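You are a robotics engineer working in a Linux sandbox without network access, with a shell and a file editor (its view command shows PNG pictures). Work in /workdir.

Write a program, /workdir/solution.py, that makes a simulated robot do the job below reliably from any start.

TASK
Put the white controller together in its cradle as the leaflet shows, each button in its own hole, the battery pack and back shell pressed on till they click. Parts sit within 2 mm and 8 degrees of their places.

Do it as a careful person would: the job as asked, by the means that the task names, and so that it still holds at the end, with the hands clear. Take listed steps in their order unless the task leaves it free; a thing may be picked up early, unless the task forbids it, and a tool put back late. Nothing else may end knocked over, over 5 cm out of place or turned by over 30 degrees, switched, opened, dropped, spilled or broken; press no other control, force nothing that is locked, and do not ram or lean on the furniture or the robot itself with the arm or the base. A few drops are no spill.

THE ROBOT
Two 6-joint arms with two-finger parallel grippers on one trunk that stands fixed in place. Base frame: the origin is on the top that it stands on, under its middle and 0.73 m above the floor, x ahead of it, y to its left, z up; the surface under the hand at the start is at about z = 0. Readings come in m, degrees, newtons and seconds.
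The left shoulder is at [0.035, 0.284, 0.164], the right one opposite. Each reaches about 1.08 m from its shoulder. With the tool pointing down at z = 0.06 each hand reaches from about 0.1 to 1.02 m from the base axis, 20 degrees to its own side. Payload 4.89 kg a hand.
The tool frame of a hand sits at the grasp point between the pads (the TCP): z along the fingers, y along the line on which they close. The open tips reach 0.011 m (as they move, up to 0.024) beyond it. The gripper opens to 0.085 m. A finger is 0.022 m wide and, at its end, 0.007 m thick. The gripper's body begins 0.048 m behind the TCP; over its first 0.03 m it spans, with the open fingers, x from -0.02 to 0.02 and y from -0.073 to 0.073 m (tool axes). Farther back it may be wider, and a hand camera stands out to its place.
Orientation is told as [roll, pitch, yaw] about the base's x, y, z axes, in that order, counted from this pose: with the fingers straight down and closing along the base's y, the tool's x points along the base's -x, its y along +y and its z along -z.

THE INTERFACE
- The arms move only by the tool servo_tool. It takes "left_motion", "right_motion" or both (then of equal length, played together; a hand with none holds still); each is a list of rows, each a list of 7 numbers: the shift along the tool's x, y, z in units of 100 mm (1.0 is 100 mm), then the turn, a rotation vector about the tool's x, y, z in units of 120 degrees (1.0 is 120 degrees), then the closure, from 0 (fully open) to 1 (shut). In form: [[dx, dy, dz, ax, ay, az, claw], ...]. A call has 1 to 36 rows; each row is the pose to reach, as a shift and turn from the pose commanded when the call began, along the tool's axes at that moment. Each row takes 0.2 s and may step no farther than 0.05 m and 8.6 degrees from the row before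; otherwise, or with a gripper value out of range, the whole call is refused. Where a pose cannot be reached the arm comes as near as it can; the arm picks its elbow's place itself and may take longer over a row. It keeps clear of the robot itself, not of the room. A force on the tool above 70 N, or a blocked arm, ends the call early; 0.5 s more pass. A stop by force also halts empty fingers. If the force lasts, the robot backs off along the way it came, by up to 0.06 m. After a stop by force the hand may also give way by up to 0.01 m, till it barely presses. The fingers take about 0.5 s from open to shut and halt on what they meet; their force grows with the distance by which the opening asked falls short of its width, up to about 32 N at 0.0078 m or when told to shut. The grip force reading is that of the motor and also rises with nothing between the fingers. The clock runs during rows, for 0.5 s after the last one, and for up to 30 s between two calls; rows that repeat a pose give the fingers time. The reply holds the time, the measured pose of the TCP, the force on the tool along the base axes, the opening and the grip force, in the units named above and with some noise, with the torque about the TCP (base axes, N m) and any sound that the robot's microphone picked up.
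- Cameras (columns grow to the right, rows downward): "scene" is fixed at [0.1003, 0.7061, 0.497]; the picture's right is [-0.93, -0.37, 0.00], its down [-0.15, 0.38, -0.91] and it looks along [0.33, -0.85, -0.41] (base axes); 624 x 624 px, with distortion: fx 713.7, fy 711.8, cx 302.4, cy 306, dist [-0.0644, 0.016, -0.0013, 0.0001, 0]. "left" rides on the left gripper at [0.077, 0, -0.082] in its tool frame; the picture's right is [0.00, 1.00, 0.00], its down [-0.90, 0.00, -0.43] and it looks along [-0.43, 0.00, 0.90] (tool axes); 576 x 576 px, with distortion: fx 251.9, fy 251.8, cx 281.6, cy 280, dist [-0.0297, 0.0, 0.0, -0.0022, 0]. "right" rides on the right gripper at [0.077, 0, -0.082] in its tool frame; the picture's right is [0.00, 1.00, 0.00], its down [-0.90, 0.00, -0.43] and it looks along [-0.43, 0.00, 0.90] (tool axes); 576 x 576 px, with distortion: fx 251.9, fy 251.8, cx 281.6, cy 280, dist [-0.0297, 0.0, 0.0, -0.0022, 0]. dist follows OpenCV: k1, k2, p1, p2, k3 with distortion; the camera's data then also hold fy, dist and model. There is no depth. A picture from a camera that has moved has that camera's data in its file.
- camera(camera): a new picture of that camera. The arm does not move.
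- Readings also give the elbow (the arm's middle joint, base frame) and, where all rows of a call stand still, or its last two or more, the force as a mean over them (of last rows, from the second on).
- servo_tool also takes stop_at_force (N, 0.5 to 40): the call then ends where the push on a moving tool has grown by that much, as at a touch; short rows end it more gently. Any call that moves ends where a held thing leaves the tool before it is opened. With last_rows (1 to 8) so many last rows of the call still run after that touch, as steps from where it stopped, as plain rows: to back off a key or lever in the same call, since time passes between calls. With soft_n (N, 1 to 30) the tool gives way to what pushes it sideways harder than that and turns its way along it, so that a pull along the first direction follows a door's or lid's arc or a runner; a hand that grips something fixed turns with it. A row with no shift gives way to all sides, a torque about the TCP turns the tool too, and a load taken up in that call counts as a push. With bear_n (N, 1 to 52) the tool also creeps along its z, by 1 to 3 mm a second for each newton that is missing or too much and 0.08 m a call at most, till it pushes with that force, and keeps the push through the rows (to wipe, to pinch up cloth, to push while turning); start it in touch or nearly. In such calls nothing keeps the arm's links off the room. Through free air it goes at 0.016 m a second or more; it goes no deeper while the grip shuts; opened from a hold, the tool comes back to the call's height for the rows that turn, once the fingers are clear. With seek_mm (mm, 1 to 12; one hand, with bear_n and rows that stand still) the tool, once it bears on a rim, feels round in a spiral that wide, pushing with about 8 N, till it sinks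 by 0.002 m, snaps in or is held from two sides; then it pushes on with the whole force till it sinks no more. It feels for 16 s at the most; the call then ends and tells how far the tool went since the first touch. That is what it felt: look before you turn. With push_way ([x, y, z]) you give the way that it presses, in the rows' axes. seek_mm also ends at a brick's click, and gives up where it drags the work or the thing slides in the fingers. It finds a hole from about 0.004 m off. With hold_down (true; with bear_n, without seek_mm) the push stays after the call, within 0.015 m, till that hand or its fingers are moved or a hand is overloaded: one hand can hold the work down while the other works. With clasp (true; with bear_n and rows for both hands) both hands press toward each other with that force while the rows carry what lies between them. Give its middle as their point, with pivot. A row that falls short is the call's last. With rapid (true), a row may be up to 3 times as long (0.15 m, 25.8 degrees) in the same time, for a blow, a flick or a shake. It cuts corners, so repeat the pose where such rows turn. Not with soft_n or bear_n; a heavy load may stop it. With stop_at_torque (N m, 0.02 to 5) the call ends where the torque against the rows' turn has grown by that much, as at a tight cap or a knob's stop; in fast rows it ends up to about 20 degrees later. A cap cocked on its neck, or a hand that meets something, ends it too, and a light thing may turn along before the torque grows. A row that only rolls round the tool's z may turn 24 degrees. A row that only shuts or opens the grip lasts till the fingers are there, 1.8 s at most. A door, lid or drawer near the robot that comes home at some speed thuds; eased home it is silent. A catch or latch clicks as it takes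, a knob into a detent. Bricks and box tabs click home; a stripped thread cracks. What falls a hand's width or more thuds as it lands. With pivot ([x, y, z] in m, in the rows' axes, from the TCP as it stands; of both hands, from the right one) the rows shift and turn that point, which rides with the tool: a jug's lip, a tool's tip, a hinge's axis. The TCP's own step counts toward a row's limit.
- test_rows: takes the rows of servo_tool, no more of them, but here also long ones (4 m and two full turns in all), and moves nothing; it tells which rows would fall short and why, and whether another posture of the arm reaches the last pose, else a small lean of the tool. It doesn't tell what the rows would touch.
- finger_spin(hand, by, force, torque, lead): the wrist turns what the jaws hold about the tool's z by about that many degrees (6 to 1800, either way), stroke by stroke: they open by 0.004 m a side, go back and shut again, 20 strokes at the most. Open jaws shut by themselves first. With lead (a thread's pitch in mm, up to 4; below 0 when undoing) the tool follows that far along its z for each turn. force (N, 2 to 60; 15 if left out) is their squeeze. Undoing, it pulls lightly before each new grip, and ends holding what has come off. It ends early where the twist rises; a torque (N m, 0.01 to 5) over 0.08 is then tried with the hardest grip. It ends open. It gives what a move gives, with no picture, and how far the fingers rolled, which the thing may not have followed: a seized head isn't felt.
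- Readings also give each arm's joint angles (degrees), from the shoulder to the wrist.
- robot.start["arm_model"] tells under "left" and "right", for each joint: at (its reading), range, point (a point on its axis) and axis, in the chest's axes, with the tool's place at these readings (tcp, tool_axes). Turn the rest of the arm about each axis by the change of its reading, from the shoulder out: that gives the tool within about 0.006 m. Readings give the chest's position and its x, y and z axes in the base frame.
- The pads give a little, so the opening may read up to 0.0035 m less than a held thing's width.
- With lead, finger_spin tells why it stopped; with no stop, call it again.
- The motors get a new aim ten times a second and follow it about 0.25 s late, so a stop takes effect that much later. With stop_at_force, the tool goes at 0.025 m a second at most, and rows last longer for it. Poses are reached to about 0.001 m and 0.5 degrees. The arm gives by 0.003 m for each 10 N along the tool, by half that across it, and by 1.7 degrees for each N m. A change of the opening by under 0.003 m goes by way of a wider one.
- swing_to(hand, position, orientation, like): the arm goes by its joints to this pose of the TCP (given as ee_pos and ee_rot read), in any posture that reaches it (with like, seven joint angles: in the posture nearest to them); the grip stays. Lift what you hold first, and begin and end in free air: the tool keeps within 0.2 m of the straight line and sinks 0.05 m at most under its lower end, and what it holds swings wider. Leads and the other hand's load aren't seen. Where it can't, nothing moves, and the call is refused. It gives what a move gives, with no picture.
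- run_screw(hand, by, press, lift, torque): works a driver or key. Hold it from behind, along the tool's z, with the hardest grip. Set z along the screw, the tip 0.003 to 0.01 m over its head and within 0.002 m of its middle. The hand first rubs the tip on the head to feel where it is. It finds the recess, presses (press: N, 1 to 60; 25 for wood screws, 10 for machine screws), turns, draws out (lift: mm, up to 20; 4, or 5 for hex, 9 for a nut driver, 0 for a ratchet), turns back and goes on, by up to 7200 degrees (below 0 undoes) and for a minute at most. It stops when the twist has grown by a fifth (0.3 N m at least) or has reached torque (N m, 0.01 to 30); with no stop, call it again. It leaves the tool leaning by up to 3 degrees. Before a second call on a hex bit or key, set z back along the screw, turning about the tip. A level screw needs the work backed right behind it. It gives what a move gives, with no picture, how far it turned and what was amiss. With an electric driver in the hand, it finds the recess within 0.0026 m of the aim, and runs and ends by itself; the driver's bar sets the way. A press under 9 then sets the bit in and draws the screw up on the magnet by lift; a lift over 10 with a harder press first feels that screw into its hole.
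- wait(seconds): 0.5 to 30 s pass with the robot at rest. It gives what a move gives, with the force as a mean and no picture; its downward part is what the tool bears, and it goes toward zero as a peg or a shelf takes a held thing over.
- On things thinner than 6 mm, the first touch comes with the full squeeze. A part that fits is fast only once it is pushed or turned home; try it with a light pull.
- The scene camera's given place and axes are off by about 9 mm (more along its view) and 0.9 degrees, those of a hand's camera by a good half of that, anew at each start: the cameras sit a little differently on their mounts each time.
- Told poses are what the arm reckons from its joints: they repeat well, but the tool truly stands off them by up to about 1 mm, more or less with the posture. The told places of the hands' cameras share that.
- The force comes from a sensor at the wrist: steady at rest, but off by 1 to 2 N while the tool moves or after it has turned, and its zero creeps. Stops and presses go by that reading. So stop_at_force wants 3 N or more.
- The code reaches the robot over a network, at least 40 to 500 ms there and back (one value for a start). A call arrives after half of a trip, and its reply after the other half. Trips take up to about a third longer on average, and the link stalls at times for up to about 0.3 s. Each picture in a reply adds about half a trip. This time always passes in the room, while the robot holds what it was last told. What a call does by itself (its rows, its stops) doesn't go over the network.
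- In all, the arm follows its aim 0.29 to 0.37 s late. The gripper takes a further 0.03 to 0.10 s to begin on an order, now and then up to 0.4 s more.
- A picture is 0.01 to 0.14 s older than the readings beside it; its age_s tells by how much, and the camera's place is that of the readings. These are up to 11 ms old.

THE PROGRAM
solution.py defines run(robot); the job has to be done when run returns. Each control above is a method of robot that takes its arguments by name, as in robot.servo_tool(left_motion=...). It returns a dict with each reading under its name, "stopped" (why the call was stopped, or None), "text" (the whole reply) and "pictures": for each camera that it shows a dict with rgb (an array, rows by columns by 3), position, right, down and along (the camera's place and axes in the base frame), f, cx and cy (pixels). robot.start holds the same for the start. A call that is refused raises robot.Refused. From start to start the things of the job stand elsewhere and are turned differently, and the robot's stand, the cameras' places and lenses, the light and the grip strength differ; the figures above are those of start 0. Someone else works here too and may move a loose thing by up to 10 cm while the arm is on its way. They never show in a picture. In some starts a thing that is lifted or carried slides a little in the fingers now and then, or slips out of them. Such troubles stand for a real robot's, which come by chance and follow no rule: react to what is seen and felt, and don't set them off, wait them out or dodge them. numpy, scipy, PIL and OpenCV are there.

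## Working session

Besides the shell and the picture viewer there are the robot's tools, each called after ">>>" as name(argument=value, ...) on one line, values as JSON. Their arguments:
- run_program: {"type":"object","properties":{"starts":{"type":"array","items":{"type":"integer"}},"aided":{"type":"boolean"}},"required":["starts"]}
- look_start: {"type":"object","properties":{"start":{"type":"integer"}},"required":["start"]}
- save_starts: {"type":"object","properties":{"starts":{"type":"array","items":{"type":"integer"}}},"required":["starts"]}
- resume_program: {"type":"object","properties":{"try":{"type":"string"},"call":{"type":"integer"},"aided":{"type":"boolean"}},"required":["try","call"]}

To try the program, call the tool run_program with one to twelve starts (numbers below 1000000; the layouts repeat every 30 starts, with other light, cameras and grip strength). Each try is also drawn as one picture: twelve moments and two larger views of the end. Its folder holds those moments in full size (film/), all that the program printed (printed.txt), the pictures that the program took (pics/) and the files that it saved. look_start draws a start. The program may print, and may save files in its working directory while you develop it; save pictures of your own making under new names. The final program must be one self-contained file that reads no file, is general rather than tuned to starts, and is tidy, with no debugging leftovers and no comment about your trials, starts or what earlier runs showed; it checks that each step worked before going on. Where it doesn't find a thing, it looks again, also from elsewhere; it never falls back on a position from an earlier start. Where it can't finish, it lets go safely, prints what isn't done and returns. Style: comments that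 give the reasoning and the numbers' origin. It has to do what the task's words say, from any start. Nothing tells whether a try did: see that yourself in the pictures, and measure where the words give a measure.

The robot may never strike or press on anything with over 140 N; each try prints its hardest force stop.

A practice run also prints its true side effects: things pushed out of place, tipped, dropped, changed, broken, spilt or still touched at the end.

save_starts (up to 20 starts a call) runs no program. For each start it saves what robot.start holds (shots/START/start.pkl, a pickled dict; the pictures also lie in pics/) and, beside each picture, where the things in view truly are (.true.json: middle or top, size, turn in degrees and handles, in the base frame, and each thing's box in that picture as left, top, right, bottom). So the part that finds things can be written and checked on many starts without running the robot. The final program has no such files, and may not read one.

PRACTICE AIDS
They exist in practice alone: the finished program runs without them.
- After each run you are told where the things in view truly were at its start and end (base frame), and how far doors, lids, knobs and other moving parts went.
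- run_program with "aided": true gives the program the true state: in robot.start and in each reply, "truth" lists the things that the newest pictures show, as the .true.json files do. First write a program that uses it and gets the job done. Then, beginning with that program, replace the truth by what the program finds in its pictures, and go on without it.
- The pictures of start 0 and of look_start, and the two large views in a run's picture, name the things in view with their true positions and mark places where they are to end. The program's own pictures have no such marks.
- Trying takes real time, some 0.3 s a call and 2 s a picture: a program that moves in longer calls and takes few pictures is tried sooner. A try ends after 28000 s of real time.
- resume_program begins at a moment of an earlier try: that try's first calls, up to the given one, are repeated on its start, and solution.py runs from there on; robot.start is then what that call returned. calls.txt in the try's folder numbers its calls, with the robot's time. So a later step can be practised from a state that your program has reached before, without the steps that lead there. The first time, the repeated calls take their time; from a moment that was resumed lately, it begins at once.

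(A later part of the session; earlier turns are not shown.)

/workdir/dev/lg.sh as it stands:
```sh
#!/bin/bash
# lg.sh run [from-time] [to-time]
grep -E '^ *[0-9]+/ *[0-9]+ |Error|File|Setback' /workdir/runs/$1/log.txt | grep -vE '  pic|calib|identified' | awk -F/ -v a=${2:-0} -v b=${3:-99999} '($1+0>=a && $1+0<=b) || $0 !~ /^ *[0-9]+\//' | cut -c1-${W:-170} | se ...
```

>>> run_program(starts=[9,14,15,19,0,1,7,8], aided=true)

```text
start 9: the program ran to its end; ended at 710 s after 395 calls; force stops 0; side effects: none; picture: runs/014_start9/film.png
truly, at the start (base frame, m): orange button middle [0.401, -0.019, 0.023], turned -103.0 degrees; teal button middle [0.331, 0.124, 0.023], turned 77.0 degrees; pink button middle [0.243, 0.202, 0.023], turned -179.0 degrees; thumb stick middle [0.226, 0.144, 0.028], turned 35.0 degrees; thumb stick middle [0.505, -0.034, 0.014], turned -10.0 degrees; cross pad middle [0.461, 0.076, 0.023], turned -32.0 degrees; rumble motor middle [0.384, 0.14, 0.023], turned -94.0 degrees; rumble motor middle [0.459, 0.173, 0.023], turned -180.0 degrees; shoulder key middle [0.307, 0.042, 0.02], turned -72.0 degrees; shoulder key middle [0.304, -0.412, 0.02], turned 77.0 degrees; circuit board middle [0.447, -0.115, 0.029], turned -90.0 degrees; battery pack middle [0.219, -0.211, 0.019], turned 0.0 degrees; back shell middle [0.421, -0.34, 0.026], turned -47.0 degrees; controller leaflet middle [0.63, -0.115, 0.133], turned -90.0 degrees; front shell middle [0.316, -0.115, 0.041], turned -90.0 degrees; green work board middle [0.355, -0.115, 0.019], turned -90.0 degrees
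truly, at the end (base frame, m): orange button middle [0.401, -0.019, 0.023], turned -103.0 degrees; teal button middle [0.331, 0.124, 0.023], turned 77.0 degrees; purple button middle [0.206, -0.133, 0.009], turned 29.0 degrees; pink button middle [0.243, 0.202, 0.023], turned -179.0 degrees; thumb stick middle [0.319, -0.135, 0.031], turned -65.0 degrees; thumb stick middle [0.318, -0.095, 0.031], turned -43.0 degrees; cross pad middle [0.342, -0.161, 0.036], turned -1.0 degrees; rumble motor middle [0.275, -0.278, 0.028], turned -67.0 degrees; rumble motor middle [0.283, -0.059, 0.041], turned 89.0 degrees; shoulder key middle [0.376, -0.163, 0.039], turned -90.0 degrees; shoulder key middle [0.375, -0.067, 0.039], turned -90.0 degrees; circuit board middle [0.447, -0.115, 0.029], turned -90.0 degrees; battery pack middle [0.309, -0.239, 0.019], turned -5.0 degrees; back shell middle [0.421, -0.34, 0.026], turned -47.0 degrees; front shell middle [0.317, -0.115, 0.041], turned -90.0 degrees; green work board middle [0.355, -0.115, 0.019], turned -90.0 degrees
part)
    ~~~~~~~~~~~~^^^^^^
  File "solution.py", line 1983, in advance
    self.bench.measure(part)
    ~~~~~~~~~~~~~~~~~~^^^^^^
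  File "solution.py", line 1672, in measure
    raise Setback(f"the {kind.name} is not where it was seen")
<run_path>.Setback: the rumble motor is not where it was seen

start 14: the program ran to its end; ended at 529 s after 284 calls; force stops 0; side effects: none; picture: runs/014_start14/film.png
truly, at the start (base frame, m): orange button middle [0.194, 0.281, 0.009], turned -164.0 degrees; teal button middle [0.259, 0.273, 0.023], turned 104.0 degrees; purple button middle [0.418, 0.183, 0.023], turned 132.0 degrees; pink button middle [0.472, 0.254, 0.023], turned 107.0 degrees; thumb stick middle [0.306, 0.198, 0.028], turned -48.0 degrees; thumb stick middle [0.197, 0.207, 0.014], turned -21.0 degrees; cross pad middle [0.181, 0.094, 0.009], turned 162.0 degrees; rumble motor middle [0.268, 0.384, 0.023], turned -15.0 degrees; rumble motor middle [0.384, 0.257, 0.023], turned -22.0 degrees; shoulder key middle [0.477, -0.088, 0.02], turned -90.0 degrees; shoulder key middle [0.221, -0.259, 0.006], turned 50.0 degrees; circuit board middle [0.447, 0.085, 0.029], turned -90.0 degrees; battery pack middle [0.224, -0.005, 0.019], turned 118.0 degrees; back shell middle [0.382, -0.12, 0.026], turned -90.0 degrees; controller leaflet middle [0.616, 0.105, 0.133], turned -90.0 degrees; front shell middle [0.316, 0.085, 0.041], turned -90.0 degrees
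truly, at the end (base frame, m): orange button middle [0.194, 0.281, 0.009], turned -164.0 degrees; teal button middle [0.259, 0.273, 0.023], turned 104.0 degrees; purple button middle [0.418, 0.183, 0.023], turned 132.0 degrees; pink button middle [0.472, 0.254, 0.023], turned 107.0 degrees; thumb stick middle [0.318, 0.064, 0.031], turned 178.0 degrees; thumb stick middle [0.318, 0.104, 0.031], turned -68.0 degrees; cross pad middle [0.341, 0.038, 0.036], turned -179.0 degrees; rumble motor middle [0.283, 0.142, 0.041], turned -90.0 degrees; rumble motor middle [0.384, 0.257, 0.023], turned -22.0 degrees; shoulder key middle [0.375, 0.036, 0.039], turned -90.0 degrees; shoulder key middle [0.375, 0.132, 0.039], turned -89.0 degrees; circuit board middle [0.447, 0.085, 0.029], turned -90.0 degrees; battery pack middle [0.224, -0.005, 0.019], turned 118.0 degrees; back shell middle [0.382, -0.12, 0.026], turned -90.0 degrees; front shell middle [0.317, 0.085, 0.041], turned -90.0 degrees; green work board middle [0.355, 0.085, 0.019], turned -90.0 degrees
~~^^
  File "solution.py", line 1712, in review
    first = self.look(arms, middle, 150, 30)
  File "solution.py", line 1568, in look
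    raise Setback("no camera can be brought to look at ({:.0f}, {:.0f})".format(*np.ravel(targets)))
<run_path>.Setback: no camera can be brought to look at (-10, 0)

start 15: the program ran to its end; ended at 828 s after 573 calls; force stops 0; side effects: none; picture: runs/014_start15/film.png
truly, at the start (base frame, m): orange button middle [0.399, 0.091, 0.023], turned -117.0 degrees; teal button middle [0.397, 0.241, 0.023], turned 84.0 degrees; purple button middle [0.22, 0.319, 0.009], turned -52.0 degrees; pink button middle [0.36, 0.133, 0.023], turned -179.0 degrees; thumb stick middle [0.188, 0.137, 0.028], turned 165.0 degrees; thumb stick middle [0.412, 0.204, 0.028], turned 81.0 degrees; cross pad middle [0.342, 0.292, 0.023], turned 64.0 degrees; rumble motor middle [0.143, 0.218, 0.009], turned 101.0 degrees; rumble motor middle [0.116, -0.044, 0.009], turned 96.0 degrees; shoulder key middle [0.116, 0.019, 0.006], turned -92.0 degrees; shoulder key middle [0.138, -0.235, 0.006], turned -18.0 degrees; circuit board middle [0.397, -0.015, 0.029], turned -90.0 degrees; battery pack middle [0.134, -0.145, 0.005], turned -134.0 degrees; back shell middle [0.344, -0.304, 0.026], turned -34.0 degrees; controller leaflet middle [0.581, -0.066, 0.133], turned -90.0 degrees; green work board middle [0.305, -0.015, 0.019], turned -90.0 degrees
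truly, at the end (base frame, m): orange button middle [0.397, 0.001, 0.023], turned -115.0 degrees; teal button middle [0.39, 0.15, 0.023], turned 85.0 degrees; purple button middle [0.22, 0.319, 0.009], turned -52.0 degrees; pink button middle [0.356, 0.041, 0.023], turned -178.0 degrees; thumb stick middle [0.184, 0.039, 0.028], turned 167.0 degrees; thumb stick middle [0.406, 0.114, 0.028], turned 83.0 degrees; cross pad middle [0.333, 0.199, 0.023], turned 66.0 degrees; rumble motor middle [0.142, 0.217, 0.009], turned 94.0 degrees; rumble motor middle [0.116, -0.044, 0.009], turned 96.0 degrees; shoulder key middle [0.116, 0.019, 0.006], turned -92.0 degrees; shoulder key middle [0.138, -0.235, 0.006], turned -18.0 degrees; back shell middle [0.268, -0.111, 0.058], turned -89.0 degrees; front shell middle [0.268, -0.111, 0.041], turned -89.0 degrees; green work board middle [0.306, -0.11, 0.019], turned -88.0 degrees; controller leaflet middle [0.581, -0.066, 0.133], turned -90.0 degrees
.measure(part)
    ~~~~~~~~~~~~~~~~~~^^^^^^
  File "solution.py", line 1654, in measure
    self.search(part)
    ~~~~~~~~~~~^^^^^^
  File "solution.py", line 1649, in search
    raise Setback(f"the {part.kind.name} is nowhere to be seen")
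<run_path>.Setback: the circuit board is nowhere to be seen

start 19: the program ran to its end; ended at 312 s after 172 calls; force stops 1, the hardest at 70 N; side effects: none; picture: runs/014_start19/film.png
truly, at the start (base frame, m): orange button middle [0.121, -0.095, 0.009], turned -118.0 degrees; teal button middle [0.194, 0.354, 0.023], turned -36.0 degrees; purple button middle [0.312, -0.068, 0.023], turned -161.0 degrees; pink button middle [0.349, 0.079, 0.023], turned 63.0 degrees; thumb stick middle [0.241, 0.188, 0.028], turned 47.0 degrees; thumb stick middle [0.429, 0.154, 0.028], turned -75.0 degrees; cross pad middle [0.443, 0.231, 0.023], turned -99.0 degrees; rumble motor middle [0.179, 0.063, 0.023], turned -7.0 degrees; rumble motor middle [0.135, -0.018, 0.009], turned -128.0 degrees; shoulder key middle [0.247, -0.117, 0.02], turned -54.0 degrees; shoulder key middle [0.457, -0.039, 0.006], turned 117.0 degrees; circuit board middle [0.397, 0.035, 0.029], turned -90.0 degrees; battery pack middle [0.193, -0.117, 0.019], turned 92.0 degrees; back shell middle [0.356, -0.262, 0.026], turned 31.0 degrees; controller leaflet middle [0.58, 0.035, 0.133], turned -90.0 degrees; green work board middle [0.305, 0.035, 0.019], turned -90.0 degrees
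truly, at the end (base frame, m): orange button middle [0.121, -0.095, 0.009], turned -118.0 degrees; teal button middle [0.194, 0.354, 0.023], turned -36.0 degrees; purple button middle [0.312, -0.068, 0.023], turned -161.0 degrees; pink button middle [0.349, 0.079, 0.023], turned 63.0 degrees; thumb stick middle [0.241, 0.188, 0.028], turned 47.0 degrees; thumb stick middle [0.429, 0.154, 0.028], turned -75.0 degrees; cross pad middle [0.443, 0.231, 0.023], turned -99.0 degrees; rumble motor middle [0.179, 0.063, 0.023], turned -7.0 degrees; rumble motor middle [0.135, -0.018, 0.009], turned -128.0 degrees; shoulder key middle [0.247, -0.117, 0.02], turned -54.0 degrees; shoulder key middle [0.457, -0.039, 0.006], turned 117.0 degrees; back shell middle [0.267, 0.036, 0.058], turned -90.0 degrees; front shell middle [0.267, 0.036, 0.041], turned -90.0 degrees; green work board middle [0.305, 0.035, 0.019], turned -90.0 degrees; controller leaflet middle [0.58, 0.035, 0.133], turned -90.0 degrees

start 0: the program ran to its end; ended at 982 s after 597 calls; force stops 1, the hardest at 70 N; side effects: none; picture: runs/014_start0/film.png
truly, at the start (base frame, m): orange button middle [0.357, 0.227, 0.009], turned 145.0 degrees; teal button middle [0.381, 0.17, 0.023], turned -12.0 degrees; purple button middle [0.298, 0.188, 0.023], turned 73.0 degrees; pink button middle [0.183, -0.077, 0.009], turned 27.0 degrees; thumb stick middle [0.199, 0.093, 0.011], turned -103.0 degrees; thumb stick middle [0.493, 0.13, 0.028], turned -138.0 degrees; cross pad middle [0.178, -0.006, 0.009], turned 103.0 degrees; rumble motor middle [0.337, 0.189, 0.023], turned 109.0 degrees; rumble motor middle [0.231, -0.19, 0.023], turned -35.0 degrees; shoulder key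 middle [0.3, -0.018, 0.02], turned -152.0 degrees; shoulder key middle [0.471, -0.255, 0.02], turned 116.0 degrees; circuit board middle [0.447, -0.115, 0.029], turned -90.0 degrees; battery pack middle [0.172, -0.201, 0.005], turned -5.0 degrees; back shell middle [0.388, -0.413, 0.026], turned -173.0 degrees; controller leaflet middle [0.618, -0.115, 0.133], turned -90.0 degrees
truly, at the end (base frame, m): back shell middle [0.317, -0.115, 0.058], turned -90.0 degrees; front shell middle [0.317, -0.115, 0.041], turned -90.0 degrees; green work board middle [0.355, -0.115, 0.019], turned -90.0 degrees; controller leaflet middle [0.618, -0.115, 0.133], turned -90.0 degrees
The controller is put together.

start 1: the program ran to its end; ended at 6755 s after 4852 calls; force stops 1, the hardest at 70 N; side effects: none; picture: runs/014_start1/film.png
truly, at the start (base frame, m): orange button middle [0.147, -0.015, 0.006], turned 82.0 degrees; teal button middle [0.383, 0.071, 0.023], turned 180.0 degrees; purple button middle [0.292, 0.203, 0.023], turned 41.0 degrees; pink button middle [0.282, 0.318, 0.006], turned -88.0 degrees; thumb stick middle [0.22, 0.293, 0.028], turned 160.0 degrees; thumb stick middle [0.139, 0.231, 0.014], turned 23.0 degrees; cross pad middle [0.362, 0.237, 0.023], turned 124.0 degrees; rumble motor middle [0.302, 0.14, 0.023], turned 12.0 degrees; rumble motor middle [0.411, 0.169, 0.023], turned 141.0 degrees; shoulder key middle [0.336, 0.091, 0.02], turned 89.0 degrees; shoulder key middle [0.146, -0.053, 0.006], turned 21.0 degrees; circuit board middle [0.397, -0.015, 0.029], turned -90.0 degrees; battery pack middle [0.224, -0.238, 0.019], turned 66.0 degrees; back shell middle [0.332, -0.22, 0.026], turned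 -90.0 degrees; controller leaflet middle [0.574, 0.078, 0.133], turned -88.0 degrees; green work board middle [0.305, -0.015, 0.019], turned -90.0 degrees
truly, at the end (base frame, m): shoulder key middle [0.274, -0.318, 0.036], turned 162.0 degrees; shoulder key middle [0.366, -0.348, 0.036], turned 162.0 degrees; back shell middle [0.338, -0.277, 0.053], turned 162.0 degrees; front shell middle [0.338, -0.277, 0.036], turned 162.0 degrees; green work board middle [0.311, -0.147, 0.019], turned -88.0 degrees; controller leaflet middle [0.574, 0.078, 0.133], turned -88.0 degrees
Stopped: the right arm ended 6 mm short: None.
Not in place: teal button, pink button, orange button, purple button, thumb stick, thumb stick, cross pad, shoulder key, shoulder key, rumble motor, rumble motor, circuit board, battery pack, back shell

start 7: the program ran to its end; ended at 2540 s after 1371 calls; force stops 9, the hardest at 80 N; side effects: none; picture: runs/014_start7/film.png
truly, at the start (base frame, m): orange button middle [0.177, 0.166, 0.009], turned -175.0 degrees; teal button middle [0.287, 0.319, 0.023], turned -151.0 degrees; purple button middle [0.204, 0.16, 0.009], turned 176.0 degrees; pink button middle [0.304, 0.244, 0.023], turned 46.0 degrees; thumb stick middle [0.451, 0.266, 0.028], turned 37.0 degrees; thumb stick middle [0.293, 0.354, 0.028], turned -90.0 degrees; cross pad middle [0.385, 0.337, 0.023], turned -72.0 degrees; rumble motor middle [0.285, -0.075, 0.023], turned -75.0 degrees; rumble motor middle [0.245, 0.324, 0.023], turned 19.0 degrees; shoulder key middle [0.23, 0.097, 0.02], turned -81.0 degrees; shoulder key middle [0.261, -0.32, 0.006], turned -164.0 degrees; circuit board middle [0.447, 0.035, 0.029], turned -90.0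 degrees; battery pack middle [0.501, -0.078, 0.016], turned -81.0 degrees; back shell middle [0.4, -0.239, 0.026], turned -112.0 degrees; front shell middle [0.316, 0.035, 0.041], turned -90.0 degrees; green work board middle [0.355, 0.035, 0.019], turned -90.0 degrees
truly, at the end (base frame, m): shoulder key middle [0.401, -0.086, 0.035], turned -89.0 degrees; back shell middle [0.344, -0.135, 0.053], turned -89.0 degrees; front shell middle [0.344, -0.135, 0.036], turned -89.0 degrees; green work board middle [0.355, 0.035, 0.019], turned -90.0 degrees; controller leaflet middle [0.63, 0.035, 0.133], turned -90.0 degrees
Stopped: no camera can be brought to look at (-3, 41).
Not in place: teal button, pink button, orange button, purple button, thumb stick, cross pad, shoulder key, shoulder key, rumble motor, rumble motor, circuit board, battery pack, back shell

start 8: the program ran to its end; ended at 224 s after 111 calls; force stops 0; side effects: none; picture: runs/014_start8/film.png
truly, at the start (base frame, m): orange button middle [0.124, 0.095, 0.009], turned 175.0 degrees; teal button middle [0.119, -0.104, 0.009], turned 151.0 degrees; purple button middle [0.185, 0.044, 0.023], turned 21.0 degrees; pink button middle [0.146, -0.073, 0.009], turned -176.0 degrees; thumb stick middle [0.237, -0.173, 0.028], turned -6.0 degrees; thumb stick middle [0.185, 0.254, 0.028], turned -9.0 degrees; cross pad middle [0.455, 0.169, 0.014], turned -93.0 degrees; rumble motor middle [0.337, 0.194, 0.023], turned 68.0 degrees; rumble motor middle [0.131, 0.196, 0.009], turned -51.0 degrees; shoulder key middle [0.424, -0.176, 0.02], turned -158.0 degrees; shoulder key middle [0.186, -0.248, 0.02], turned -179.0 degrees; circuit board middle [0.397,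 -0.065, 0.029], turned -90.0 degrees; battery pack middle [0.32, -0.179, 0.019], turned -166.0 degrees; back shell middle [0.347, -0.313, 0.026], turned 30.0 degrees; controller leaflet middle [0.582, -0.065, 0.133], turned -90.0 degrees; green work board middle [0.305, -0.065, 0.019], turned -90.0 degrees
truly, at the end (base frame, m): orange button middle [0.124, 0.095, 0.009], turned 175.0 degrees; teal button middle [0.28, 0.188, 0.02], turned 180.0 degrees; purple button middle [0.185, 0.044, 0.023], turned 21.0 degrees; pink button middle [0.146, -0.073, 0.009], turned -176.0 degrees; thumb stick middle [0.237, -0.173, 0.028], turned -6.0 degrees; thumb stick middle [0.185, 0.254, 0.028], turned -9.0 degrees; cross pad middle [0.455, 0.169, 0.014], turned -93.0 degrees; rumble motor middle [0.337, 0.194, 0.023], turned 68.0 degrees; rumble motor middle [0.131, 0.196, 0.009], turned -51.0 degrees; shoulder key middle [0.424, -0.176, 0.02], turned -158.0 degrees; shoulder key middle [0.186, -0.248, 0.02], turned -179.0 degrees; circuit board middle [0.397, -0.065, 0.029], turned -90.0 degrees; battery pack middle [0.32, -0.179, 0.019], turned -166.0 degrees; back shell middle [0.347, -0.313, 0.026], turned 30.0 degrees; front shell middle [0.267, -0.065, 0.041], turned -90.0 degrees; green work board middle [0.305, -0.065, 0.019], turned -90.0 degrees
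Stopped: there is no way to put the teal button down.
Not in place: teal button, pink button, orange button, purple button, thumb stick, thumb stick, cross pad, shoulder key, shoulder key, rumble motor, rumble motor, circuit board, battery pack, back shell
```

```bash
cd /workdir; dev/lg.sh 014_start19 160 | grep -vE 'gauged|JUDGE'; echo; for s in 0 8; do echo == $s; dev/lg.sh 014_start$s | grep -E 'SETBACK|===|SLID|HEARD|no put|test_rows' | uniq -f2 -c | cut -c5-; done
```

```text
 165/ 339 recheck score 1.14 agree 1.00 [ 0.19 -0.13]
 168/ 342 lower [-0.09 0.23 0.69 -0.19 -0.01 -0.06] [-0.2 0. 0.2]
 170/ 345 shut 46.00 46.00 [-0.8 -0.6 3.3]
 180/ 366 held battery pack [1.2 1.2] doubt 0.09 moved [ 0.86 0.61 0.12 -0.09 0.23 -0.07] gap 46.0
 180/ 366 held battery pack [-0.5 -0.1 68.6] tilt 0 yaw -90 TRUE err [-0.3 0.2 1.2] tilt 0 yaw 90.0
 184/ 371 lower [-0.15 -0.06 0.5 0.28 0.44 -0.05] [0. 0.2 0. ]
 186/ 376 HEARD heard: snap
 186/ 376 lower [-0.2 0.2 -0. -0.1 -0.1 0. ] [-0.1 0.1 0.3]
 190/ 385 check score 1.31 doubt 0.10 agree 1.00 battery pack [-0.4 0.1 52.6] tilt 0 yaw -90 TRUE err [-0.2 0.4 1.2] tilt 0 yaw 90.0
 196/ 392 stopped right force r6 [-0.1 -0.4 0.6]
 196/ 392 lower [-0.16 0.5 0.09 0. 0.2 -0.1 ] [-0.1 -0.4 0.6]
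 198/ 397 press [ 0 0 10] 8 [-1.6 -1.6 8.3] -0.01 0
 200/ 403 press [ 0 0 10] 14 [-2.8 -3. 13.3] -0.01 0
 208/ 421 lower [ 0.44 1.2 0.49 0.1 -0.3 0. ] [-0.2 0.1 0.4]
 209/ 425 press [ 0 12 10] 8 [-1.9 1.4 7.9] 0.09 0
 211/ 430 press [ 0 12 10] 14 [-2.8 0.2 13. ] -0.01 0
 216/ 439 lower [ 0.44 0.3 0.49 0.1 -0.3 -0.4 ] [ 0.4 -0.4 0.2]
 218/ 444 press [ 0 -12 10] 8 [-0.9 -1.7 8.4] -0.11 0
 220/ 449 press [ 0 -12 10] 14 [-1.9 -3.1 13.9] -0.21 0
 223/ 458 check score 1.16 doubt 0.22 agree 1.00 battery pack [-0.5 0.1 53. ] tilt 1 yaw -91 TRUE err [-0.4 0.4 1.6] tilt 0 yaw 90.0
 223/ 458 === review
 228/ 468 check score 0.90 doubt 0.10 agree 1.00 circuit board [ 5.5 0.2 51.1] tilt 0 yaw -90 TRUE err [-0.4 0.5 0.7] tilt 0 yaw -90.0
 228/ 468 check score 1.19 doubt 0.08 agree 1.00 battery pack [-0.4 0.3 52.6] tilt 0 yaw -90 TRUE err [-0.2 0.6 1.3] tilt 0 yaw 90.0
 228/ 468 === advance back shell
 236/ 480 measured 2 score 0.32 rival 0.00 agree 0.00 back shell [ 34.6 -246.8 2.1] tilt 0 yaw 92 TRUE err [-27.2 -15.8 -23.3] tilt 0 yaw 32.0
 236/ 480 !!! SETBACK the back shell is not where it was seen
 236/ 480 === review
 241/ 490 check score 0.98 doubt 0.09 agree 1.00 circuit board [ 5.6 0.3 51.2] tilt 0 yaw -90 TRUE err [-0.3 0.5 0.8] tilt 0 yaw -90.0
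 241/ 490 check score 1.30 doubt 0.08 agree 1.00 battery pack [-0.3 0.3 52.6] tilt 0 yaw -90 TRUE err [-0.2 0.6 1.2] tilt 0 yaw 90.0
 241/ 490 === advance back shell
 250/ 504 measured 2 score 0.98 rival 0.00 agree 1.00 back shell [ 61.6 -230.9 26.3] tilt 0 yaw 32 TRUE err [-0.2 0.2 0.9] tilt 0 yaw 32.0
 250/ 507 plan right w 40 costs 0.6 0.5 0.3 open 52 52 lean 0 0 seat 0
 256/ 516 recheck score 0.95 agree 1.00 [-0.13 -0.16]
 260/ 518 lower [-0.61 -0. -0.56 0.22 0.02 0.06] [ 0.2 -0.1 0.5]
 261/ 521 shut 39.90 40.00 [-0.6 -0.2 0.4]
 272/ 544 held back shell [0.94 0.94] doubt 0.08 moved [-0.05 0.09 0.38 -0.72 -0.21 0.04] gap 39.9
 272/ 544 held back shell [-13.9 -0.1 76.8] tilt 1 yaw -90 TRUE err [0.2 0.3 0.4] tilt 0 yaw -90.0
 277/ 549 lower [-0.27 -0.77 0.29 0.09 0.08 0.12] [0.1 0.1 0.1]
 280/ 556 HEARD heard: snap
 280/ 556 lower [-0.3 -0.5 0.39 -0.2 -0.4 -0.1 ] [-0.4 -0.9 2.2]
 285/ 566 check score 0.73 doubt 0.10 agree 1.00 back shell [-12.6 0.2 57.7] tilt 0 yaw -90 TRUE err [0.5 0.5 0.3] tilt 0 yaw -90.0
 290/ 571 stopped right force r6 [-0.1 0.3 0.5]
 290/ 571 lower [ 0.04 -0.1 0.49 0.1 -0.3 -0. ] [-0.1 0.3 0.5]
 292/ 576 press [-5. 0. 23.7] 8 [-1.3 -1.7 8.3] 0.39 0
 294/ 581 press [-5. 0. 23.7] 14 [-2.6 -2.7 13.3] 0.39 0
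 296/ 586 press [-5. 0. 23.7] 22 [-4.3 -5.4 23.7] 0.29 0
 297/ 590 press [-5. 0. 23.7] 32 [-5.4 -7.1 31.5] 0.29 0
 303/ 606 stopped right stopped in row 3 (right hand): the force on the tool passed its limit at 70 N (the reading [-0.2 -0.2 2.3]
 303/ 606 HEARD stops so far: 1, the hardest at 70 N
 303/ 606 !!! SETBACK the right arm ended 23 mm short: stopped in row 3 (right hand): the force on the tool passed its limit at 70 N (the readings are from after the stop
 304/ 609 HEARD stops so far: 1, the hardest at 70 N
 305/ 611 HEARD stops so far: 1, the hardest at 70 N
 307/ 612 HEARD stops so far: 1, the hardest at 70 N
 308/ 614 HEARD stops so far: 1, the hardest at 70 N
 312/ 617 HEARD stops so far: 1, the hardest at 70 N
 312/ 617 END

== 0
  1  63/ 149 === advance teal button
  1  121/ 229 === advance pink button
  1  156/ 290 === advance orange button
  1  194/ 351 === advance purple button
  1  228/ 408 === review
  2  239/ 424 === advance thumb stick
  1  307/ 531 no put 0 inf
  1  311/ 538 test_rows: ['right_motion'] right hand would fall short: row 12 (row 12: the arm would meet the other arm; short by 0.004 m and 1.0 degrees; another posture o
  1  322/ 557 === advance thumb stick
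  1  359/ 621 === advance cross pad
  1  425/ 724 === review
  2  434/ 738 === advance shoulder key
  1  487/ 813 !!! SETBACK the shoulder key is not where it was seen
  1  487/ 813 === review
  1  492/ 822 === advance shoulder key
  1  516/ 857 no put 0 inf
  1  526/ 872 === advance shoulder key
  2  572/ 937 === advance rumble motor
  1  636/1036 no put 1 inf
  1  646/1051 === advance rumble motor
  1  666/1077 no put 1 inf
  1  678/1095 === advance rumble motor
  1  716/1148 === review
  1  723/1159 === advance circuit board
  1  751/1206 !!! SETBACK the circuit board stopped 6.5 mm above its seat
  1  769/1236 === review
  1  776/1245 === advance battery pack
  1  812/1287 HEARD heard: snap
  1  842/1358 === review
  1  848/1367 === advance back shell
  1  870/1394 HEARD stopped in row 11 (right hand): the held thing left the tool; the commanded pose is now the measured one
  1  870/1394 !!! SETBACK the back shell has left the fingers
  1  870/1394 === review
  1  876/1402 === advance shoulder key
  1  882/1411 === review
  2  888/1420 === advance shoulder key
  1  902/1439 === review
  1  908/1447 === advance shoulder key
  1  915/1457 === review
  1  923/1465 === advance back shell
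  1  954/1504 HEARD heard: snap
  1  974/1538 HEARD stops so far: 1, the hardest at 70 N
  1  974/1538 !!! SETBACK the right arm ended 21 mm short: stopped in row 3 (right hand): the force on the tool passed its limit at 70 N (the readings are from after the stop
  5  975/1541 HEARD stops so far: 1, the hardest at 70 N
== 8
  1  69/ 216 === advance teal button
  1  118/ 267 HEARD stopped in row 7 (right hand): the held thing left the tool; the commanded pose is now the measured one
  1  118/ 267 !!! SETBACK the teal button has left the fingers
  1  118/ 267 === review
  1  124/ 280 === advance teal button
  1  151/ 320 no put 0 inf
  1  151/ 320 no put None inf
  1  170/ 351 === advance teal button
  1  196/ 389 no put 0 inf
  4  196/ 389 no put None inf
  1  205/ 406 !!! SETBACK there is no way to put the teal button down
  1  205/ 406 no put 0 inf
  4  205/ 406 no put None inf
  1  205/ 406 !!! SETBACK there is no way to put the teal button down
  4  205/ 406 no put None inf
  1  205/ 406 !!! SETBACK there is no way to put the teal button down
  1  205/ 406 no put 0 inf
  4  205/ 406 no put None inf
  1  205/ 406 !!! SETBACK there is no way to put the teal button down
  1  205/ 406 no put 0 inf
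  4  205/ 406 no put None inf
  1  205/ 406 !!! SETBACK there is no way to put the teal button down
  1  205/ 406 no put 0 inf
  4  205/ 406 no put None inf
  1  205/ 406 !!! SETBACK there is no way to put the teal button down
  4  205/ 406 no put None inf
  1  205/ 406 !!! SETBACK there is no way to put the teal button down
  1  205/ 406 no put 0 inf
  4  205/ 406 no put None inf
  1  205/ 406 !!! SETBACK there is no way to put the teal button down
  1  205/ 406 no put 0 inf
  4  205/ 406 no put None inf
  1  205/ 407 !!! SETBACK there is no way to put the teal button down
  1  205/ 407 no put 0 inf
  4  205/ 407 no put None inf
  1  205/ 407 !!! SETBACK there is no way to put the teal button down
```

```bash
cd /workdir; dev/lg.sh 014_start8 100 205 | grep -vE 'gauged|JUDGE' | head -48; echo; dev/lg.sh 014_start0 465 716 | grep -vE 'gauged|JUDGE|lower|recheck'
```

```text
 107/ 252 measured 2 score 0.80 rival 0.39 agree 0.44 teal button [-161.3 -39.1 9.2] tilt 0 yaw -40 TRUE err [-0. 0. 0.6] tilt 0 yaw 151.0
 107/ 253 plan right w 12 costs 0.3 0.8 0.6 open 24 24 lean 0 0 seat 0
 111/ 258 recheck score 0.73 agree 0.60 [ 0.43 -0.12]
 114/ 261 lower [-0. -0.57 -0.28 0.09 -0.04 0.2 ] [ 0.2 -0.7 0.4]
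 115/ 264 shut 12.40 12.40 [ 0.1 -1. 0.9]
 118/ 267 stopped right stopped in row 7 (right hand): the held thing left the tool; the commanded pose is now the [ 0.2 -0.8 -0.7]
 118/ 267 HEARD stopped in row 7 (right hand): the held thing left the tool; the commanded pose is now the measured one
 118/ 267 !!! SETBACK the teal button has left the fingers
 118/ 267 === review
 124/ 280 === advance teal button
 137/ 299 measured 2 score 0.71 rival 0.52 agree 0.64 teal button [-167.3 -59.4 6.7] tilt 90 yaw 162 TRUE err [-0.1 -0.2 1.1] tilt 90 yaw 162.0
 137/ 304 plan right w 18 costs 1.0 0.4 0.3 open 30 30 lean 0 0 seat None
 144/ 313 recheck score 0.81 agree 0.64 [0.03 0.05]
 148/ 316 lower [-0.24 -0.02 0.39 -0. 0. 0.04] [0. 0.4 0.4]
 149/ 318 shut 18.00 17.60 [-0.7 0.5 0.8]
 151/ 320 no put 0 inf
 151/ 320 no put None inf
 163/ 341 held teal button [0.69 0.68] doubt 0.23 moved [ 0.15 0.11 -0.17 0.03 0.76 -0.07] gap 18.0
 163/ 341 held teal button [ -10.3 -171.7 62. ] tilt 90 yaw 150 TRUE err [0.1 0.6 0.5] tilt 89 yaw 150.0
 167/ 348 lower [ 0.25 -0.61 0.51 0.08 -0.21 0.07] [0.7 0.1 0.9]
 170/ 351 === advance teal button
 183/ 369 measured 2 score 0.86 rival 0.45 agree 1.00 teal button [ -11. -171.5 20.7] tilt 90 yaw 150 TRUE err [0.3 0.8 1.2] tilt 90 yaw 150.0
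 183/ 373 plan right w 12 costs 1.7 0.7 0.6 open 24 24 lean 0 0 seat None
 190/ 380 recheck score 0.93 agree 1.00 [-0.39 -0.31]
 193/ 383 lower [ 0.39 0.34 -0.06 0.22 -0.01 0.01] [0. 0.5 1.3]
 194/ 386 shut 12.40 12.40 [0.1 0.7 1.2]
 196/ 389 no put 0 inf
 196/ 389 no put None inf
 205/ 405 held teal button [1.02 0.16] doubt 0.50 moved [ 0.47 0.12 -6.34 -0. 1.19 0.03] gap 12.0
 205/ 405 held teal button [ -0.1 252.4 68.5] tilt 91 yaw 180 TRUE err [-0.1 0.7 0.9] tilt 90 yaw 180.0
 205/ 405 no put None inf
 205/ 406 no put None inf
 205/ 406 no put None inf
 205/ 406 !!! SETBACK there is no way to put the teal button down
 205/ 406 no put 0 inf
 205/ 406 no put None inf
 205/ 406 no put None inf
 205/ 406 no put None inf
 205/ 406 no put None inf
 205/ 406 !!! SETBACK there is no way to put the teal button down
 205/ 406 no put None inf
 205/ 406 no put None inf
 205/ 406 no put None inf
 205/ 406 no put None inf
 205/ 406 !!! SETBACK there is no way to put the teal button down
 205/ 406 no put 0 inf
 205/ 406 no put None inf
 205/ 406 no put None inf

 467/ 784 held shoulder key [0.89 0.89] doubt 0.18 moved [ 0.26 -0.19 -0.42 0.27 -0.75 0.01] gap 8.9
 467/ 784 held shoulder key [ 44.7 -48.8 66.4] tilt 1 yaw -90 TRUE err [-0.1 -0.5 0.3] tilt 1 yaw -90.0
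 478/ 800 check score 0.91 doubt 0.17 agree 1.00 shoulder key [ 44.9 -48. 39. ] tilt 0 yaw -90 TRUE err [ 0. -0.7 -0.1] tilt 0 yaw -90.0
 478/ 800 === advance shoulder key
 487/ 813 measured 2 score 0.42 rival 0.34 agree 0.00 shoulder key [ 141.4 -140.7 21.9] tilt 2 yaw 117 TRUE err [56.8 51.6 1.8] tilt 0 yaw 105.0
 487/ 813 !!! SETBACK the shoulder key is not where it was seen
 487/ 813 === review
 492/ 822 check score 0.78 doubt 0.24 agree 0.87 teal button [10.8 58.8 35.9] tilt 2 yaw -76 TRUE err [-0.2 0. -0.2] tilt 1 yaw 7.0
 492/ 822 check score 0.78 doubt 0.24 agree 0.99 pink button [-2.2 46.3 36.1] tilt 3 yaw -120 TRUE err [-0.2 -0.4 0. ] tilt 1 yaw 16.0
 492/ 822 check score 0.68 doubt 0.29 agree 0.31 orange button [23.4 45.1 36.3] tilt 4 yaw -47 TRUE err [-0.6 -0.6 0.3] tilt 2 yaw -178.0
 492/ 822 check score 0.81 doubt 0.24 agree 0.92 purple button [10.5 33.1 36.1] tilt 3 yaw -164 TRUE err [-0.5 -0.7 0. ] tilt 1 yaw 6.0
 492/ 822 check score 0.99 doubt 0.12 agree 1.00 thumb stick [-12.3 -19.8 30.8] tilt 0 yaw -165 TRUE err [-0.2 -0.6 -0.2] tilt 0 yaw 146.0
 492/ 822 check score 1.02 doubt 0.13 agree 0.98 thumb stick [-12.1 19.5 30.8] tilt 1 yaw -179 TRUE err [-0.1 -0.3 -0.3] tilt 0 yaw 129.0
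 492/ 822 check score 0.85 doubt 0.12 agree 0.97 cross pad [ 10.9 -46.1 35.9] tilt 0 yaw -0 TRUE err [ 0. -0.9 -0.1] tilt 0 yaw 88.0
 492/ 822 check score 0.90 doubt 0.13 agree 1.00 shoulder key [ 44.7 -48. 39.2] tilt 1 yaw -90 TRUE err [-0.2 -0.7 0.2] tilt 0 yaw -90.0
 492/ 822 === advance shoulder key
 505/ 844 measured 2 score 1.00 rival 0.89 agree 1.00 shoulder key [ 85.1 -192. 20.8] tilt 0 yaw 105 TRUE err [0.5 0.4 0.8] tilt 0 yaw 105.0
 505/ 845 plan right w 9 costs 0.4 3.5 0.8 open 21 13 lean 0 0 seat 0
 514/ 854 shut 8.90 8.90 [ 0.2 0.2 -0.6]
 516/ 857 no put 0 inf
 518/ 863 held shoulder key [0.93 0.87] doubt 1.09 moved [ 0.23 0.45 -0.48 -0.24 1.1 0.18] gap 8.9
 518/ 863 held shoulder key [ -1.8 -191.8 63.1] tilt 1 yaw 120 TRUE err [0.6 0.4 0.1] tilt 2 yaw 120.0
 526/ 872 === advance shoulder key
 532/ 881 measured 2 score 0.91 rival 0.84 agree 1.00 shoulder key [ -1.3 -192.7 21. ] tilt 0 yaw 120 TRUE err [ 0.1 -0.5 0.9] tilt 0 yaw 120.0
 532/ 882 plan right w 9 costs 2.8 3.0 0.8 open 21 13 lean 0 0 seat 0
 547/ 898 shut 8.90 8.90 [-0.5 -0.3 -0.6]
 560/ 918 held shoulder key [0.75 0.74] doubt 0.47 moved [-1.15 -0.13 0.66 0.21 -0.62 0. ] gap 8.9
 560/ 918 held shoulder key [44.6 46.5 62.9] tilt 1 yaw -90 TRUE err [-0.4 -0.2 -0.1] tilt 3 yaw -90.0
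 572/ 937 check score 0.80 doubt 0.57 agree 0.99 shoulder key [44.3 48.3 39.5] tilt 1 yaw -90 TRUE err [ 0.3 -0.4 0.4] tilt 0 yaw -90.0
 572/ 937 === advance rumble motor
 578/ 946 measured 2 score 0.82 rival 0.41 agree 0.90 rumble motor [ 7.5 304. 22.8] tilt 0 yaw -71 TRUE err [ 0.1 0.3 -0.3] tilt 0 yaw 109.0
 578/ 949 plan left w 27 costs 0.7 4.4 1.6 open 39 39 lean 0 0 seat 0
 589/ 961 shut 26.60 27.00 [ 0.2 -0.5 0.9]
 600/ 980 held rumble motor [0.81 0.81] doubt 0.11 moved [ 0.19 0.4 -0.21 -0.28 -3.29 -0.03] gap 26.6
 600/ 980 held rumble motor [-46.6 56.4 64. ] tilt 3 yaw -90 TRUE err [ 0.4 -0.5 -0.1] tilt 0 yaw 90.0
 609/ 994 check score 0.81 doubt 0.13 agree 0.37 rumble motor [-47.2 56.4 41.4] tilt 0 yaw -89 TRUE err [ 0.8 -0.4 0.4] tilt 0 yaw 90.0
 609/ 994 === advance rumble motor
 619/1006 measured 2 score 0.65 rival 0.24 agree 0.86 rumble motor [-98.6 -75.3 23.4] tilt 0 yaw -35 TRUE err [ 0.6 -0.2 0.3] tilt 0 yaw -35.0
 619/1007 plan right w 27 costs 0.7 3.9 2.0 open 39 39 lean 0 0 seat 1
 628/1020 shut 27.40 27.00 [-0.1 -0.8 0.1]
 636/1036 held rumble motor [0.91 0.9 ] doubt 0.33 moved [-0.43 -0.37 0.46 -0.06 11.51 -0.03] gap 27.4
 636/1036 held rumble motor [-46.9 -56.2 63.9] tilt 11 yaw -90 TRUE err [ 0.3 -0.1 -0.1] tilt 0 yaw -89.0
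 636/1036 no put 1 inf
 639/1041 held rumble motor [0.7 0.68] doubt 0.55 moved [ 0.65 -0.08 -0.44 0.06 0.38 -0.14] gap 27.4
 639/1041 held rumble motor [ -2.3 -191.2 65.2] tilt 0 yaw -90 TRUE err [0.1 1. 0.1] tilt 12 yaw -90.0
 646/1051 === advance rumble motor
 651/1057 measured 2 score 0.64 rival 0.37 agree 1.00 rumble motor [ -1.8 -189.5 23.6] tilt 0 yaw -90 TRUE err [ 0.5 -0.2 0.6] tilt 34 yaw -89.0
 651/1058 plan right w 27 costs 1.3 4.1 1.6 open 39 39 lean 0 0 seat 1
 660/1067 shut 26.60 27.00 [0.1 0.1 0.2]
 666/1077 held rumble motor [0.97 0.97] doubt 0.26 moved [ 0.06 -0.07 0.41 0.01 -13.87 -0.05] gap 26.6
 666/1077 held rumble motor [-46.4 -56.5 64.1] tilt 14 yaw -90 TRUE err [-0.2 -0.3 0.1] tilt 34 yaw -90.0
 666/1077 no put 1 inf
 670/1085 held rumble motor [0.86 0.86] doubt 0.18 moved [ 0.07 0.31 -0.24 0.14 -3.18 -0.14] gap 26.6
 670/1085 held rumble motor [ 38.1 -196.2 63.7] tilt 3 yaw -120 TRUE err [ 0.5 0.1 -0.3] tilt 20 yaw -120.0
 678/1095 === advance rumble motor
 691/1109 measured 2 score 0.60 rival 0.25 agree 0.65 rumble motor [ 37.6 -196.4 23.8] tilt 0 yaw 60 TRUE err [ 1. -0.1 0.7] tilt 18 yaw -120.0
 691/1110 plan right w 27 costs 1.8 4.0 1.6 open 39 39 lean 0 0 seat 1
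 699/1121 shut 27.40 27.00 [ 0.3 -0.5 0.5]
 706/1135 held rumble motor [0.86 0.86] doubt 0.12 moved [-0.29 0.18 0.53 0. 0.03 -0.06] gap 27.4
 706/1135 held rumble motor [-47.1 -56. 63.6] tilt 0 yaw 90 TRUE err [ 0.1 0.2 -0.4] tilt 17 yaw -90.0
 716/1148 check score 0.89 doubt 0.14 agree 0.49 rumble motor [-47.2 -55.3 41.7] tilt 1 yaw 90 TRUE err [-0. -0.2 0.7] tilt 22 yaw -90.0
 716/1148 === review
```

```bash
cd /workdir; dev/lg.sh 014_start9 | grep -vE 'gauged|JUDGE|lower|recheck' | grep -E 'SETBACK|motor|HEARD|plan' | head -44; echo; dev/lg.sh 014_start14 | grep -E 'SETBACK|motor|HEARD|test_rows|no put|plan' | head -40
```

```text
 114/ 263 plan right w 11 costs 0.5 0.3 0.3 open 23 23 lean 0 0 seat 1
 157/ 328 plan left w 11 costs 0.3 0.8 0.3 open 23 23 lean 0 0 seat 1
 221/ 430 plan left w 12 costs 0.4 0.4 0.3 open 24 24 lean 0 0 seat 0
 273/ 511 plan right w 9 costs 1.4 2.6 0.3 open 21 21 lean 15 15 seat 0
 318/ 581 plan left w 9 costs 0.5 0.7 0.3 open 21 21 lean 0 0 seat 1
 355/ 635 === advance rumble motor
 363/ 645 measured 2 score 0.61 rival 0.35 agree 1.00 rumble motor [ 54. 255.1 23.2] tilt 0 yaw -93 TRUE err [ 0.1 -0.1 -0.1] tilt 0 yaw -94.0
 363/ 647 plan left w 27 costs 0.7 4.3 1.6 open 39 39 lean 0 0 seat 0
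 376/ 663 !!! SETBACK the rumble motor has left the fingers
 377/ 664 HEARD stopped in row 1 (left hand): the held thing left the tool; the commanded pose is now the measured one
 377/ 664 !!! SETBACK the right arm ended 202 mm short: stopped in row 1 (left hand): the held thing left the tool; the commanded pose is now the measured one
 383/ 674 === advance rumble motor
 389/ 683 measured 2 score 0.89 rival 0.23 agree 0.69 rumble motor [129.2 288. 23.1] tilt 0 yaw 0 TRUE err [ 0.3 -0.1 -0.2] tilt 0 yaw -180.0
 389/ 684 plan left w 27 costs 0.3 4.3 1.6 open 39 39 lean 0 0 seat 0
 405/ 708 held rumble motor [0.91 0.88] doubt 0.11 moved [ 0.23 -0.45 0.35 -0.09 -1.38 -0.13] gap 26.9
 405/ 708 held rumble motor [-46.7 55.9 64. ] tilt 1 yaw -90 TRUE err [-0.5 -0.2 -0.2] tilt 0 yaw 90.0
 418/ 727 check score 0.82 doubt 0.13 agree 0.47 rumble motor [-46.9 56.3 41.5] tilt 2 yaw -90 TRUE err [0.3 0.1 0.3] tilt 0 yaw 89.0
 418/ 727 === advance rumble motor
 428/ 740 measured 2 score 0.79 rival 0.31 agree 1.00 rumble motor [ 56.4 254.3 23.3] tilt 0 yaw -91 TRUE err [0.5 0.2 0.1] tilt 8 yaw -91.0
 428/ 741 plan left w 27 costs 1.3 4.2 1.6 open 39 39 lean 0 0 seat 1
 450/ 772 held rumble motor [1. 0.99] doubt 0.10 moved [ 0.61 -0.98 0.04 -0.02 -23.01 0.02] gap 26.9
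 450/ 772 held rumble motor [-47.8 -55.2 63.5] tilt 23 yaw -90 TRUE err [-0.5 -0.4 0.2] tilt 8 yaw -90.0
 489/ 832 held rumble motor [0.97 0.97] doubt 0.27 moved [-1.49 0.69 3.93 0.03 -6.63 -0.12] gap 26.9
 489/ 832 held rumble motor [ -27.4 -163.8 61.6] tilt 7 yaw -90 TRUE err [-0.1 0. -0.7] tilt 26 yaw -90.0
 498/ 841 === advance rumble motor
 514/ 860 measured 2 score 0.66 rival 0.22 agree 0.70 rumble motor [ -30.3 -162.5 23.4] tilt 0 yaw -90 TRUE err [ 0. -0.7 0.1] tilt 20 yaw -90.0
 514/ 861 plan right w 27 costs 0.3 3.9 1.6 open 39 39 lean 0 0 seat 1
 526/ 874 HEARD stopped in row 1 (right hand): the held thing left the tool; the commanded pose is now the measured one
 526/ 874 !!! SETBACK the rumble motor has left the fingers
 531/ 882 check score 0.90 doubt 0.11 agree 0.49 rumble motor [-46.9 56.3 41.5] tilt 0 yaw -91 TRUE err [0.3 0.1 0.2] tilt 0 yaw 89.0
 531/ 882 === advance rumble motor
 545/ 899 measured 2 score 0.64 rival 0.28 agree 0.15 rumble motor [ -55. -162.4 27.6] tilt 90 yaw -33 TRUE err [ 0.4 0.4 -0.7] tilt 90 yaw -67.0
 545/ 899 !!! SETBACK the rumble motor is not where it was seen
 551/ 908 check score 0.93 doubt 0.12 agree 0.56 rumble motor [-47. 56.4 41.5] tilt 0 yaw -91 TRUE err [0.2 0.2 0.3] tilt 0 yaw 89.0
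 551/ 908 === advance rumble motor
 700/1118 measured 2 score 0.72 rival 0.31 agree 0.10 rumble motor [ -55.1 -162.2 27.6] tilt 90 yaw -32 TRUE err [ 0.2 0.6 -0.6] tilt 90 yaw -67.0
 700/1118 !!! SETBACK the rumble motor is not where it was seen
<run_path>.Setback: the rumble motor is not where it was seen

 138/ 292 plan left w 11 costs 0.3 0.6 0.3 open 23 23 lean 0 0 seat 1
 176/ 353 plan left w 11 costs 0.3 1.0 0.3 open 23 23 lean 0 0 seat 1
 240/ 461 plan left w 12 costs 0.3 0.3 0.3 open 24 24 lean 0 0 seat 0
 288/ 537 plan right w 9 costs 0.3 0.3 0.3 open 21 21 lean 0 0 seat 1
 325/ 594 plan right w 9 costs 3.1 1.7 0.3 open 21 21 lean 15 15 seat 0
 372/ 661 === advance rumble motor
 383/ 676 measured 2 score 0.73 rival 0.28 agree 0.80 rumble motor [-61.6 299.5 23.2] tilt 0 yaw -15 TRUE err [-0. 0.2 0.2] tilt 0 yaw -15.0
 383/ 676 JUDGE rumble motor None [244.6 75.47]
 383/ 678 plan left w 27 costs 1.1 4.3 3.2 open 39 39 lean 15 15 seat 0
 406/ 714 held rumble motor [0.82 0.81] doubt 0.33 moved [ 0.33 0.33 0.36 -0.09 19.79 0.13] gap 26.7
 406/ 714 held rumble motor [-46.2 56.4 63.7] tilt 20 yaw -90 TRUE err [-0.2 0.2 -0.2] tilt 0 yaw -90.0
 406/ 714 no put 0 inf
 408/ 721 held rumble motor [0.97 0.95] doubt 0.63 moved [ -1.21 -0.23 0.9 -0.04 -12.06 0.03] gap 26.7
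 408/ 721 held rumble motor [ 18.3 252.6 64.9] tilt 12 yaw -90 TRUE err [ 0. 1.5 -0. ] tilt 20 yaw -90.0
 416/ 731 === advance rumble motor
 425/ 743 measured 2 score 0.58 rival 0.21 agree 0.42 rumble motor [ 17. 252.5 23. ] tilt 0 yaw -89 TRUE err [-0.3 -0.7 0. ] tilt 0 yaw -90.0
 425/ 743 JUDGE rumble motor None [207.46 1.23]
 425/ 744 plan left w 27 costs 1.0 4.1 1.6 open 39 39 lean 0 0 seat 0
 438/ 765 held rumble motor [0.92 0.9 ] doubt 0.12 moved [ 0.17 -0.97 0.29 -0.23 18.89 0.02] gap 27.3
 438/ 765 held rumble motor [-48.2 55.9 64.2] tilt 19 yaw -90 TRUE err [-0.3 -0.3 0.2] tilt 1 yaw -91.0
 438/ 765 no put 0 inf
 443/ 775 held rumble motor [0.73 0.73] doubt 0.15 moved [ -0.67 0.16 0.18 0.08 -27.76 0.19] gap 27.3
 443/ 775 held rumble motor [ 58. 260.3 65.1] tilt 28 yaw -60 TRUE err [ 0.6 -0.8 0.2] tilt 19 yaw -61.0
 453/ 790 held rumble motor [0.83 0.81] doubt 0.12 moved [ 0.15 -0.12 0.16 -0.05 19.66 0.25] gap 27.3
 453/ 790 held rumble motor [ 58.1 260.1 63.8] tilt 20 yaw -61 TRUE err [-0.3 -1. -0.1] tilt 8 yaw -61.0
 456/ 797 held rumble motor [0.76 0.74] doubt 0.13 moved [ 0.53 -0.02 -0.6 0.1 1.39 0.1 ] gap 27.3
 456/ 797 held rumble motor [ 57.8 260.5 65.4] tilt 2 yaw -60 TRUE err [-0.6 -0.6 0.5] tilt 11 yaw -60.0
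 464/ 807 === advance rumble motor
 470/ 816 measured 2 score 0.58 rival 0.20 agree 0.88 rumble motor [ 56.2 263. 23.3] tilt 0 yaw -59 TRUE err [-0.1 -0. 0.4] tilt 34 yaw -60.0
 470/ 816 JUDGE rumble motor None [232.07 30.6 ]
 470/ 817 plan left w 27 costs 1.9 4.1 1.6 open 39 39 lean 0 0 seat 0
 488/ 845 held rumble motor [0.77 0.76] doubt 0.15 moved [-0.25 -0.01 0.27 0.12 -0.83 0.01] gap 26.7
 488/ 845 held rumble motor [-46.8 56.3 64. ] tilt 1 yaw -90 TRUE err [0.1 0.1 0. ] tilt 33 yaw -90.0
 497/ 859 check score 0.88 doubt 0.14 agree 0.43 rumble motor [-46.8 57.1 41.6] tilt 1 yaw -90 TRUE err [ 0.1 -0.2 0.7] tilt 39 yaw -90.0
 497/ 859 JUDGE rumble motor 0 [1.08 0.1 ]
 497/ 859 === advance rumble motor
 497/ 875 !!! SETBACK no camera can be brought to look at (56, 162)
 497/ 889 !!! SETBACK no camera can be brought to look at (-10, 0)
 497/ 904 !!! SETBACK no camera can be brought to look at (-10, 0)
 497/ 918 !!! SETBACK no camera can be brought to look at (-10, 0)
```

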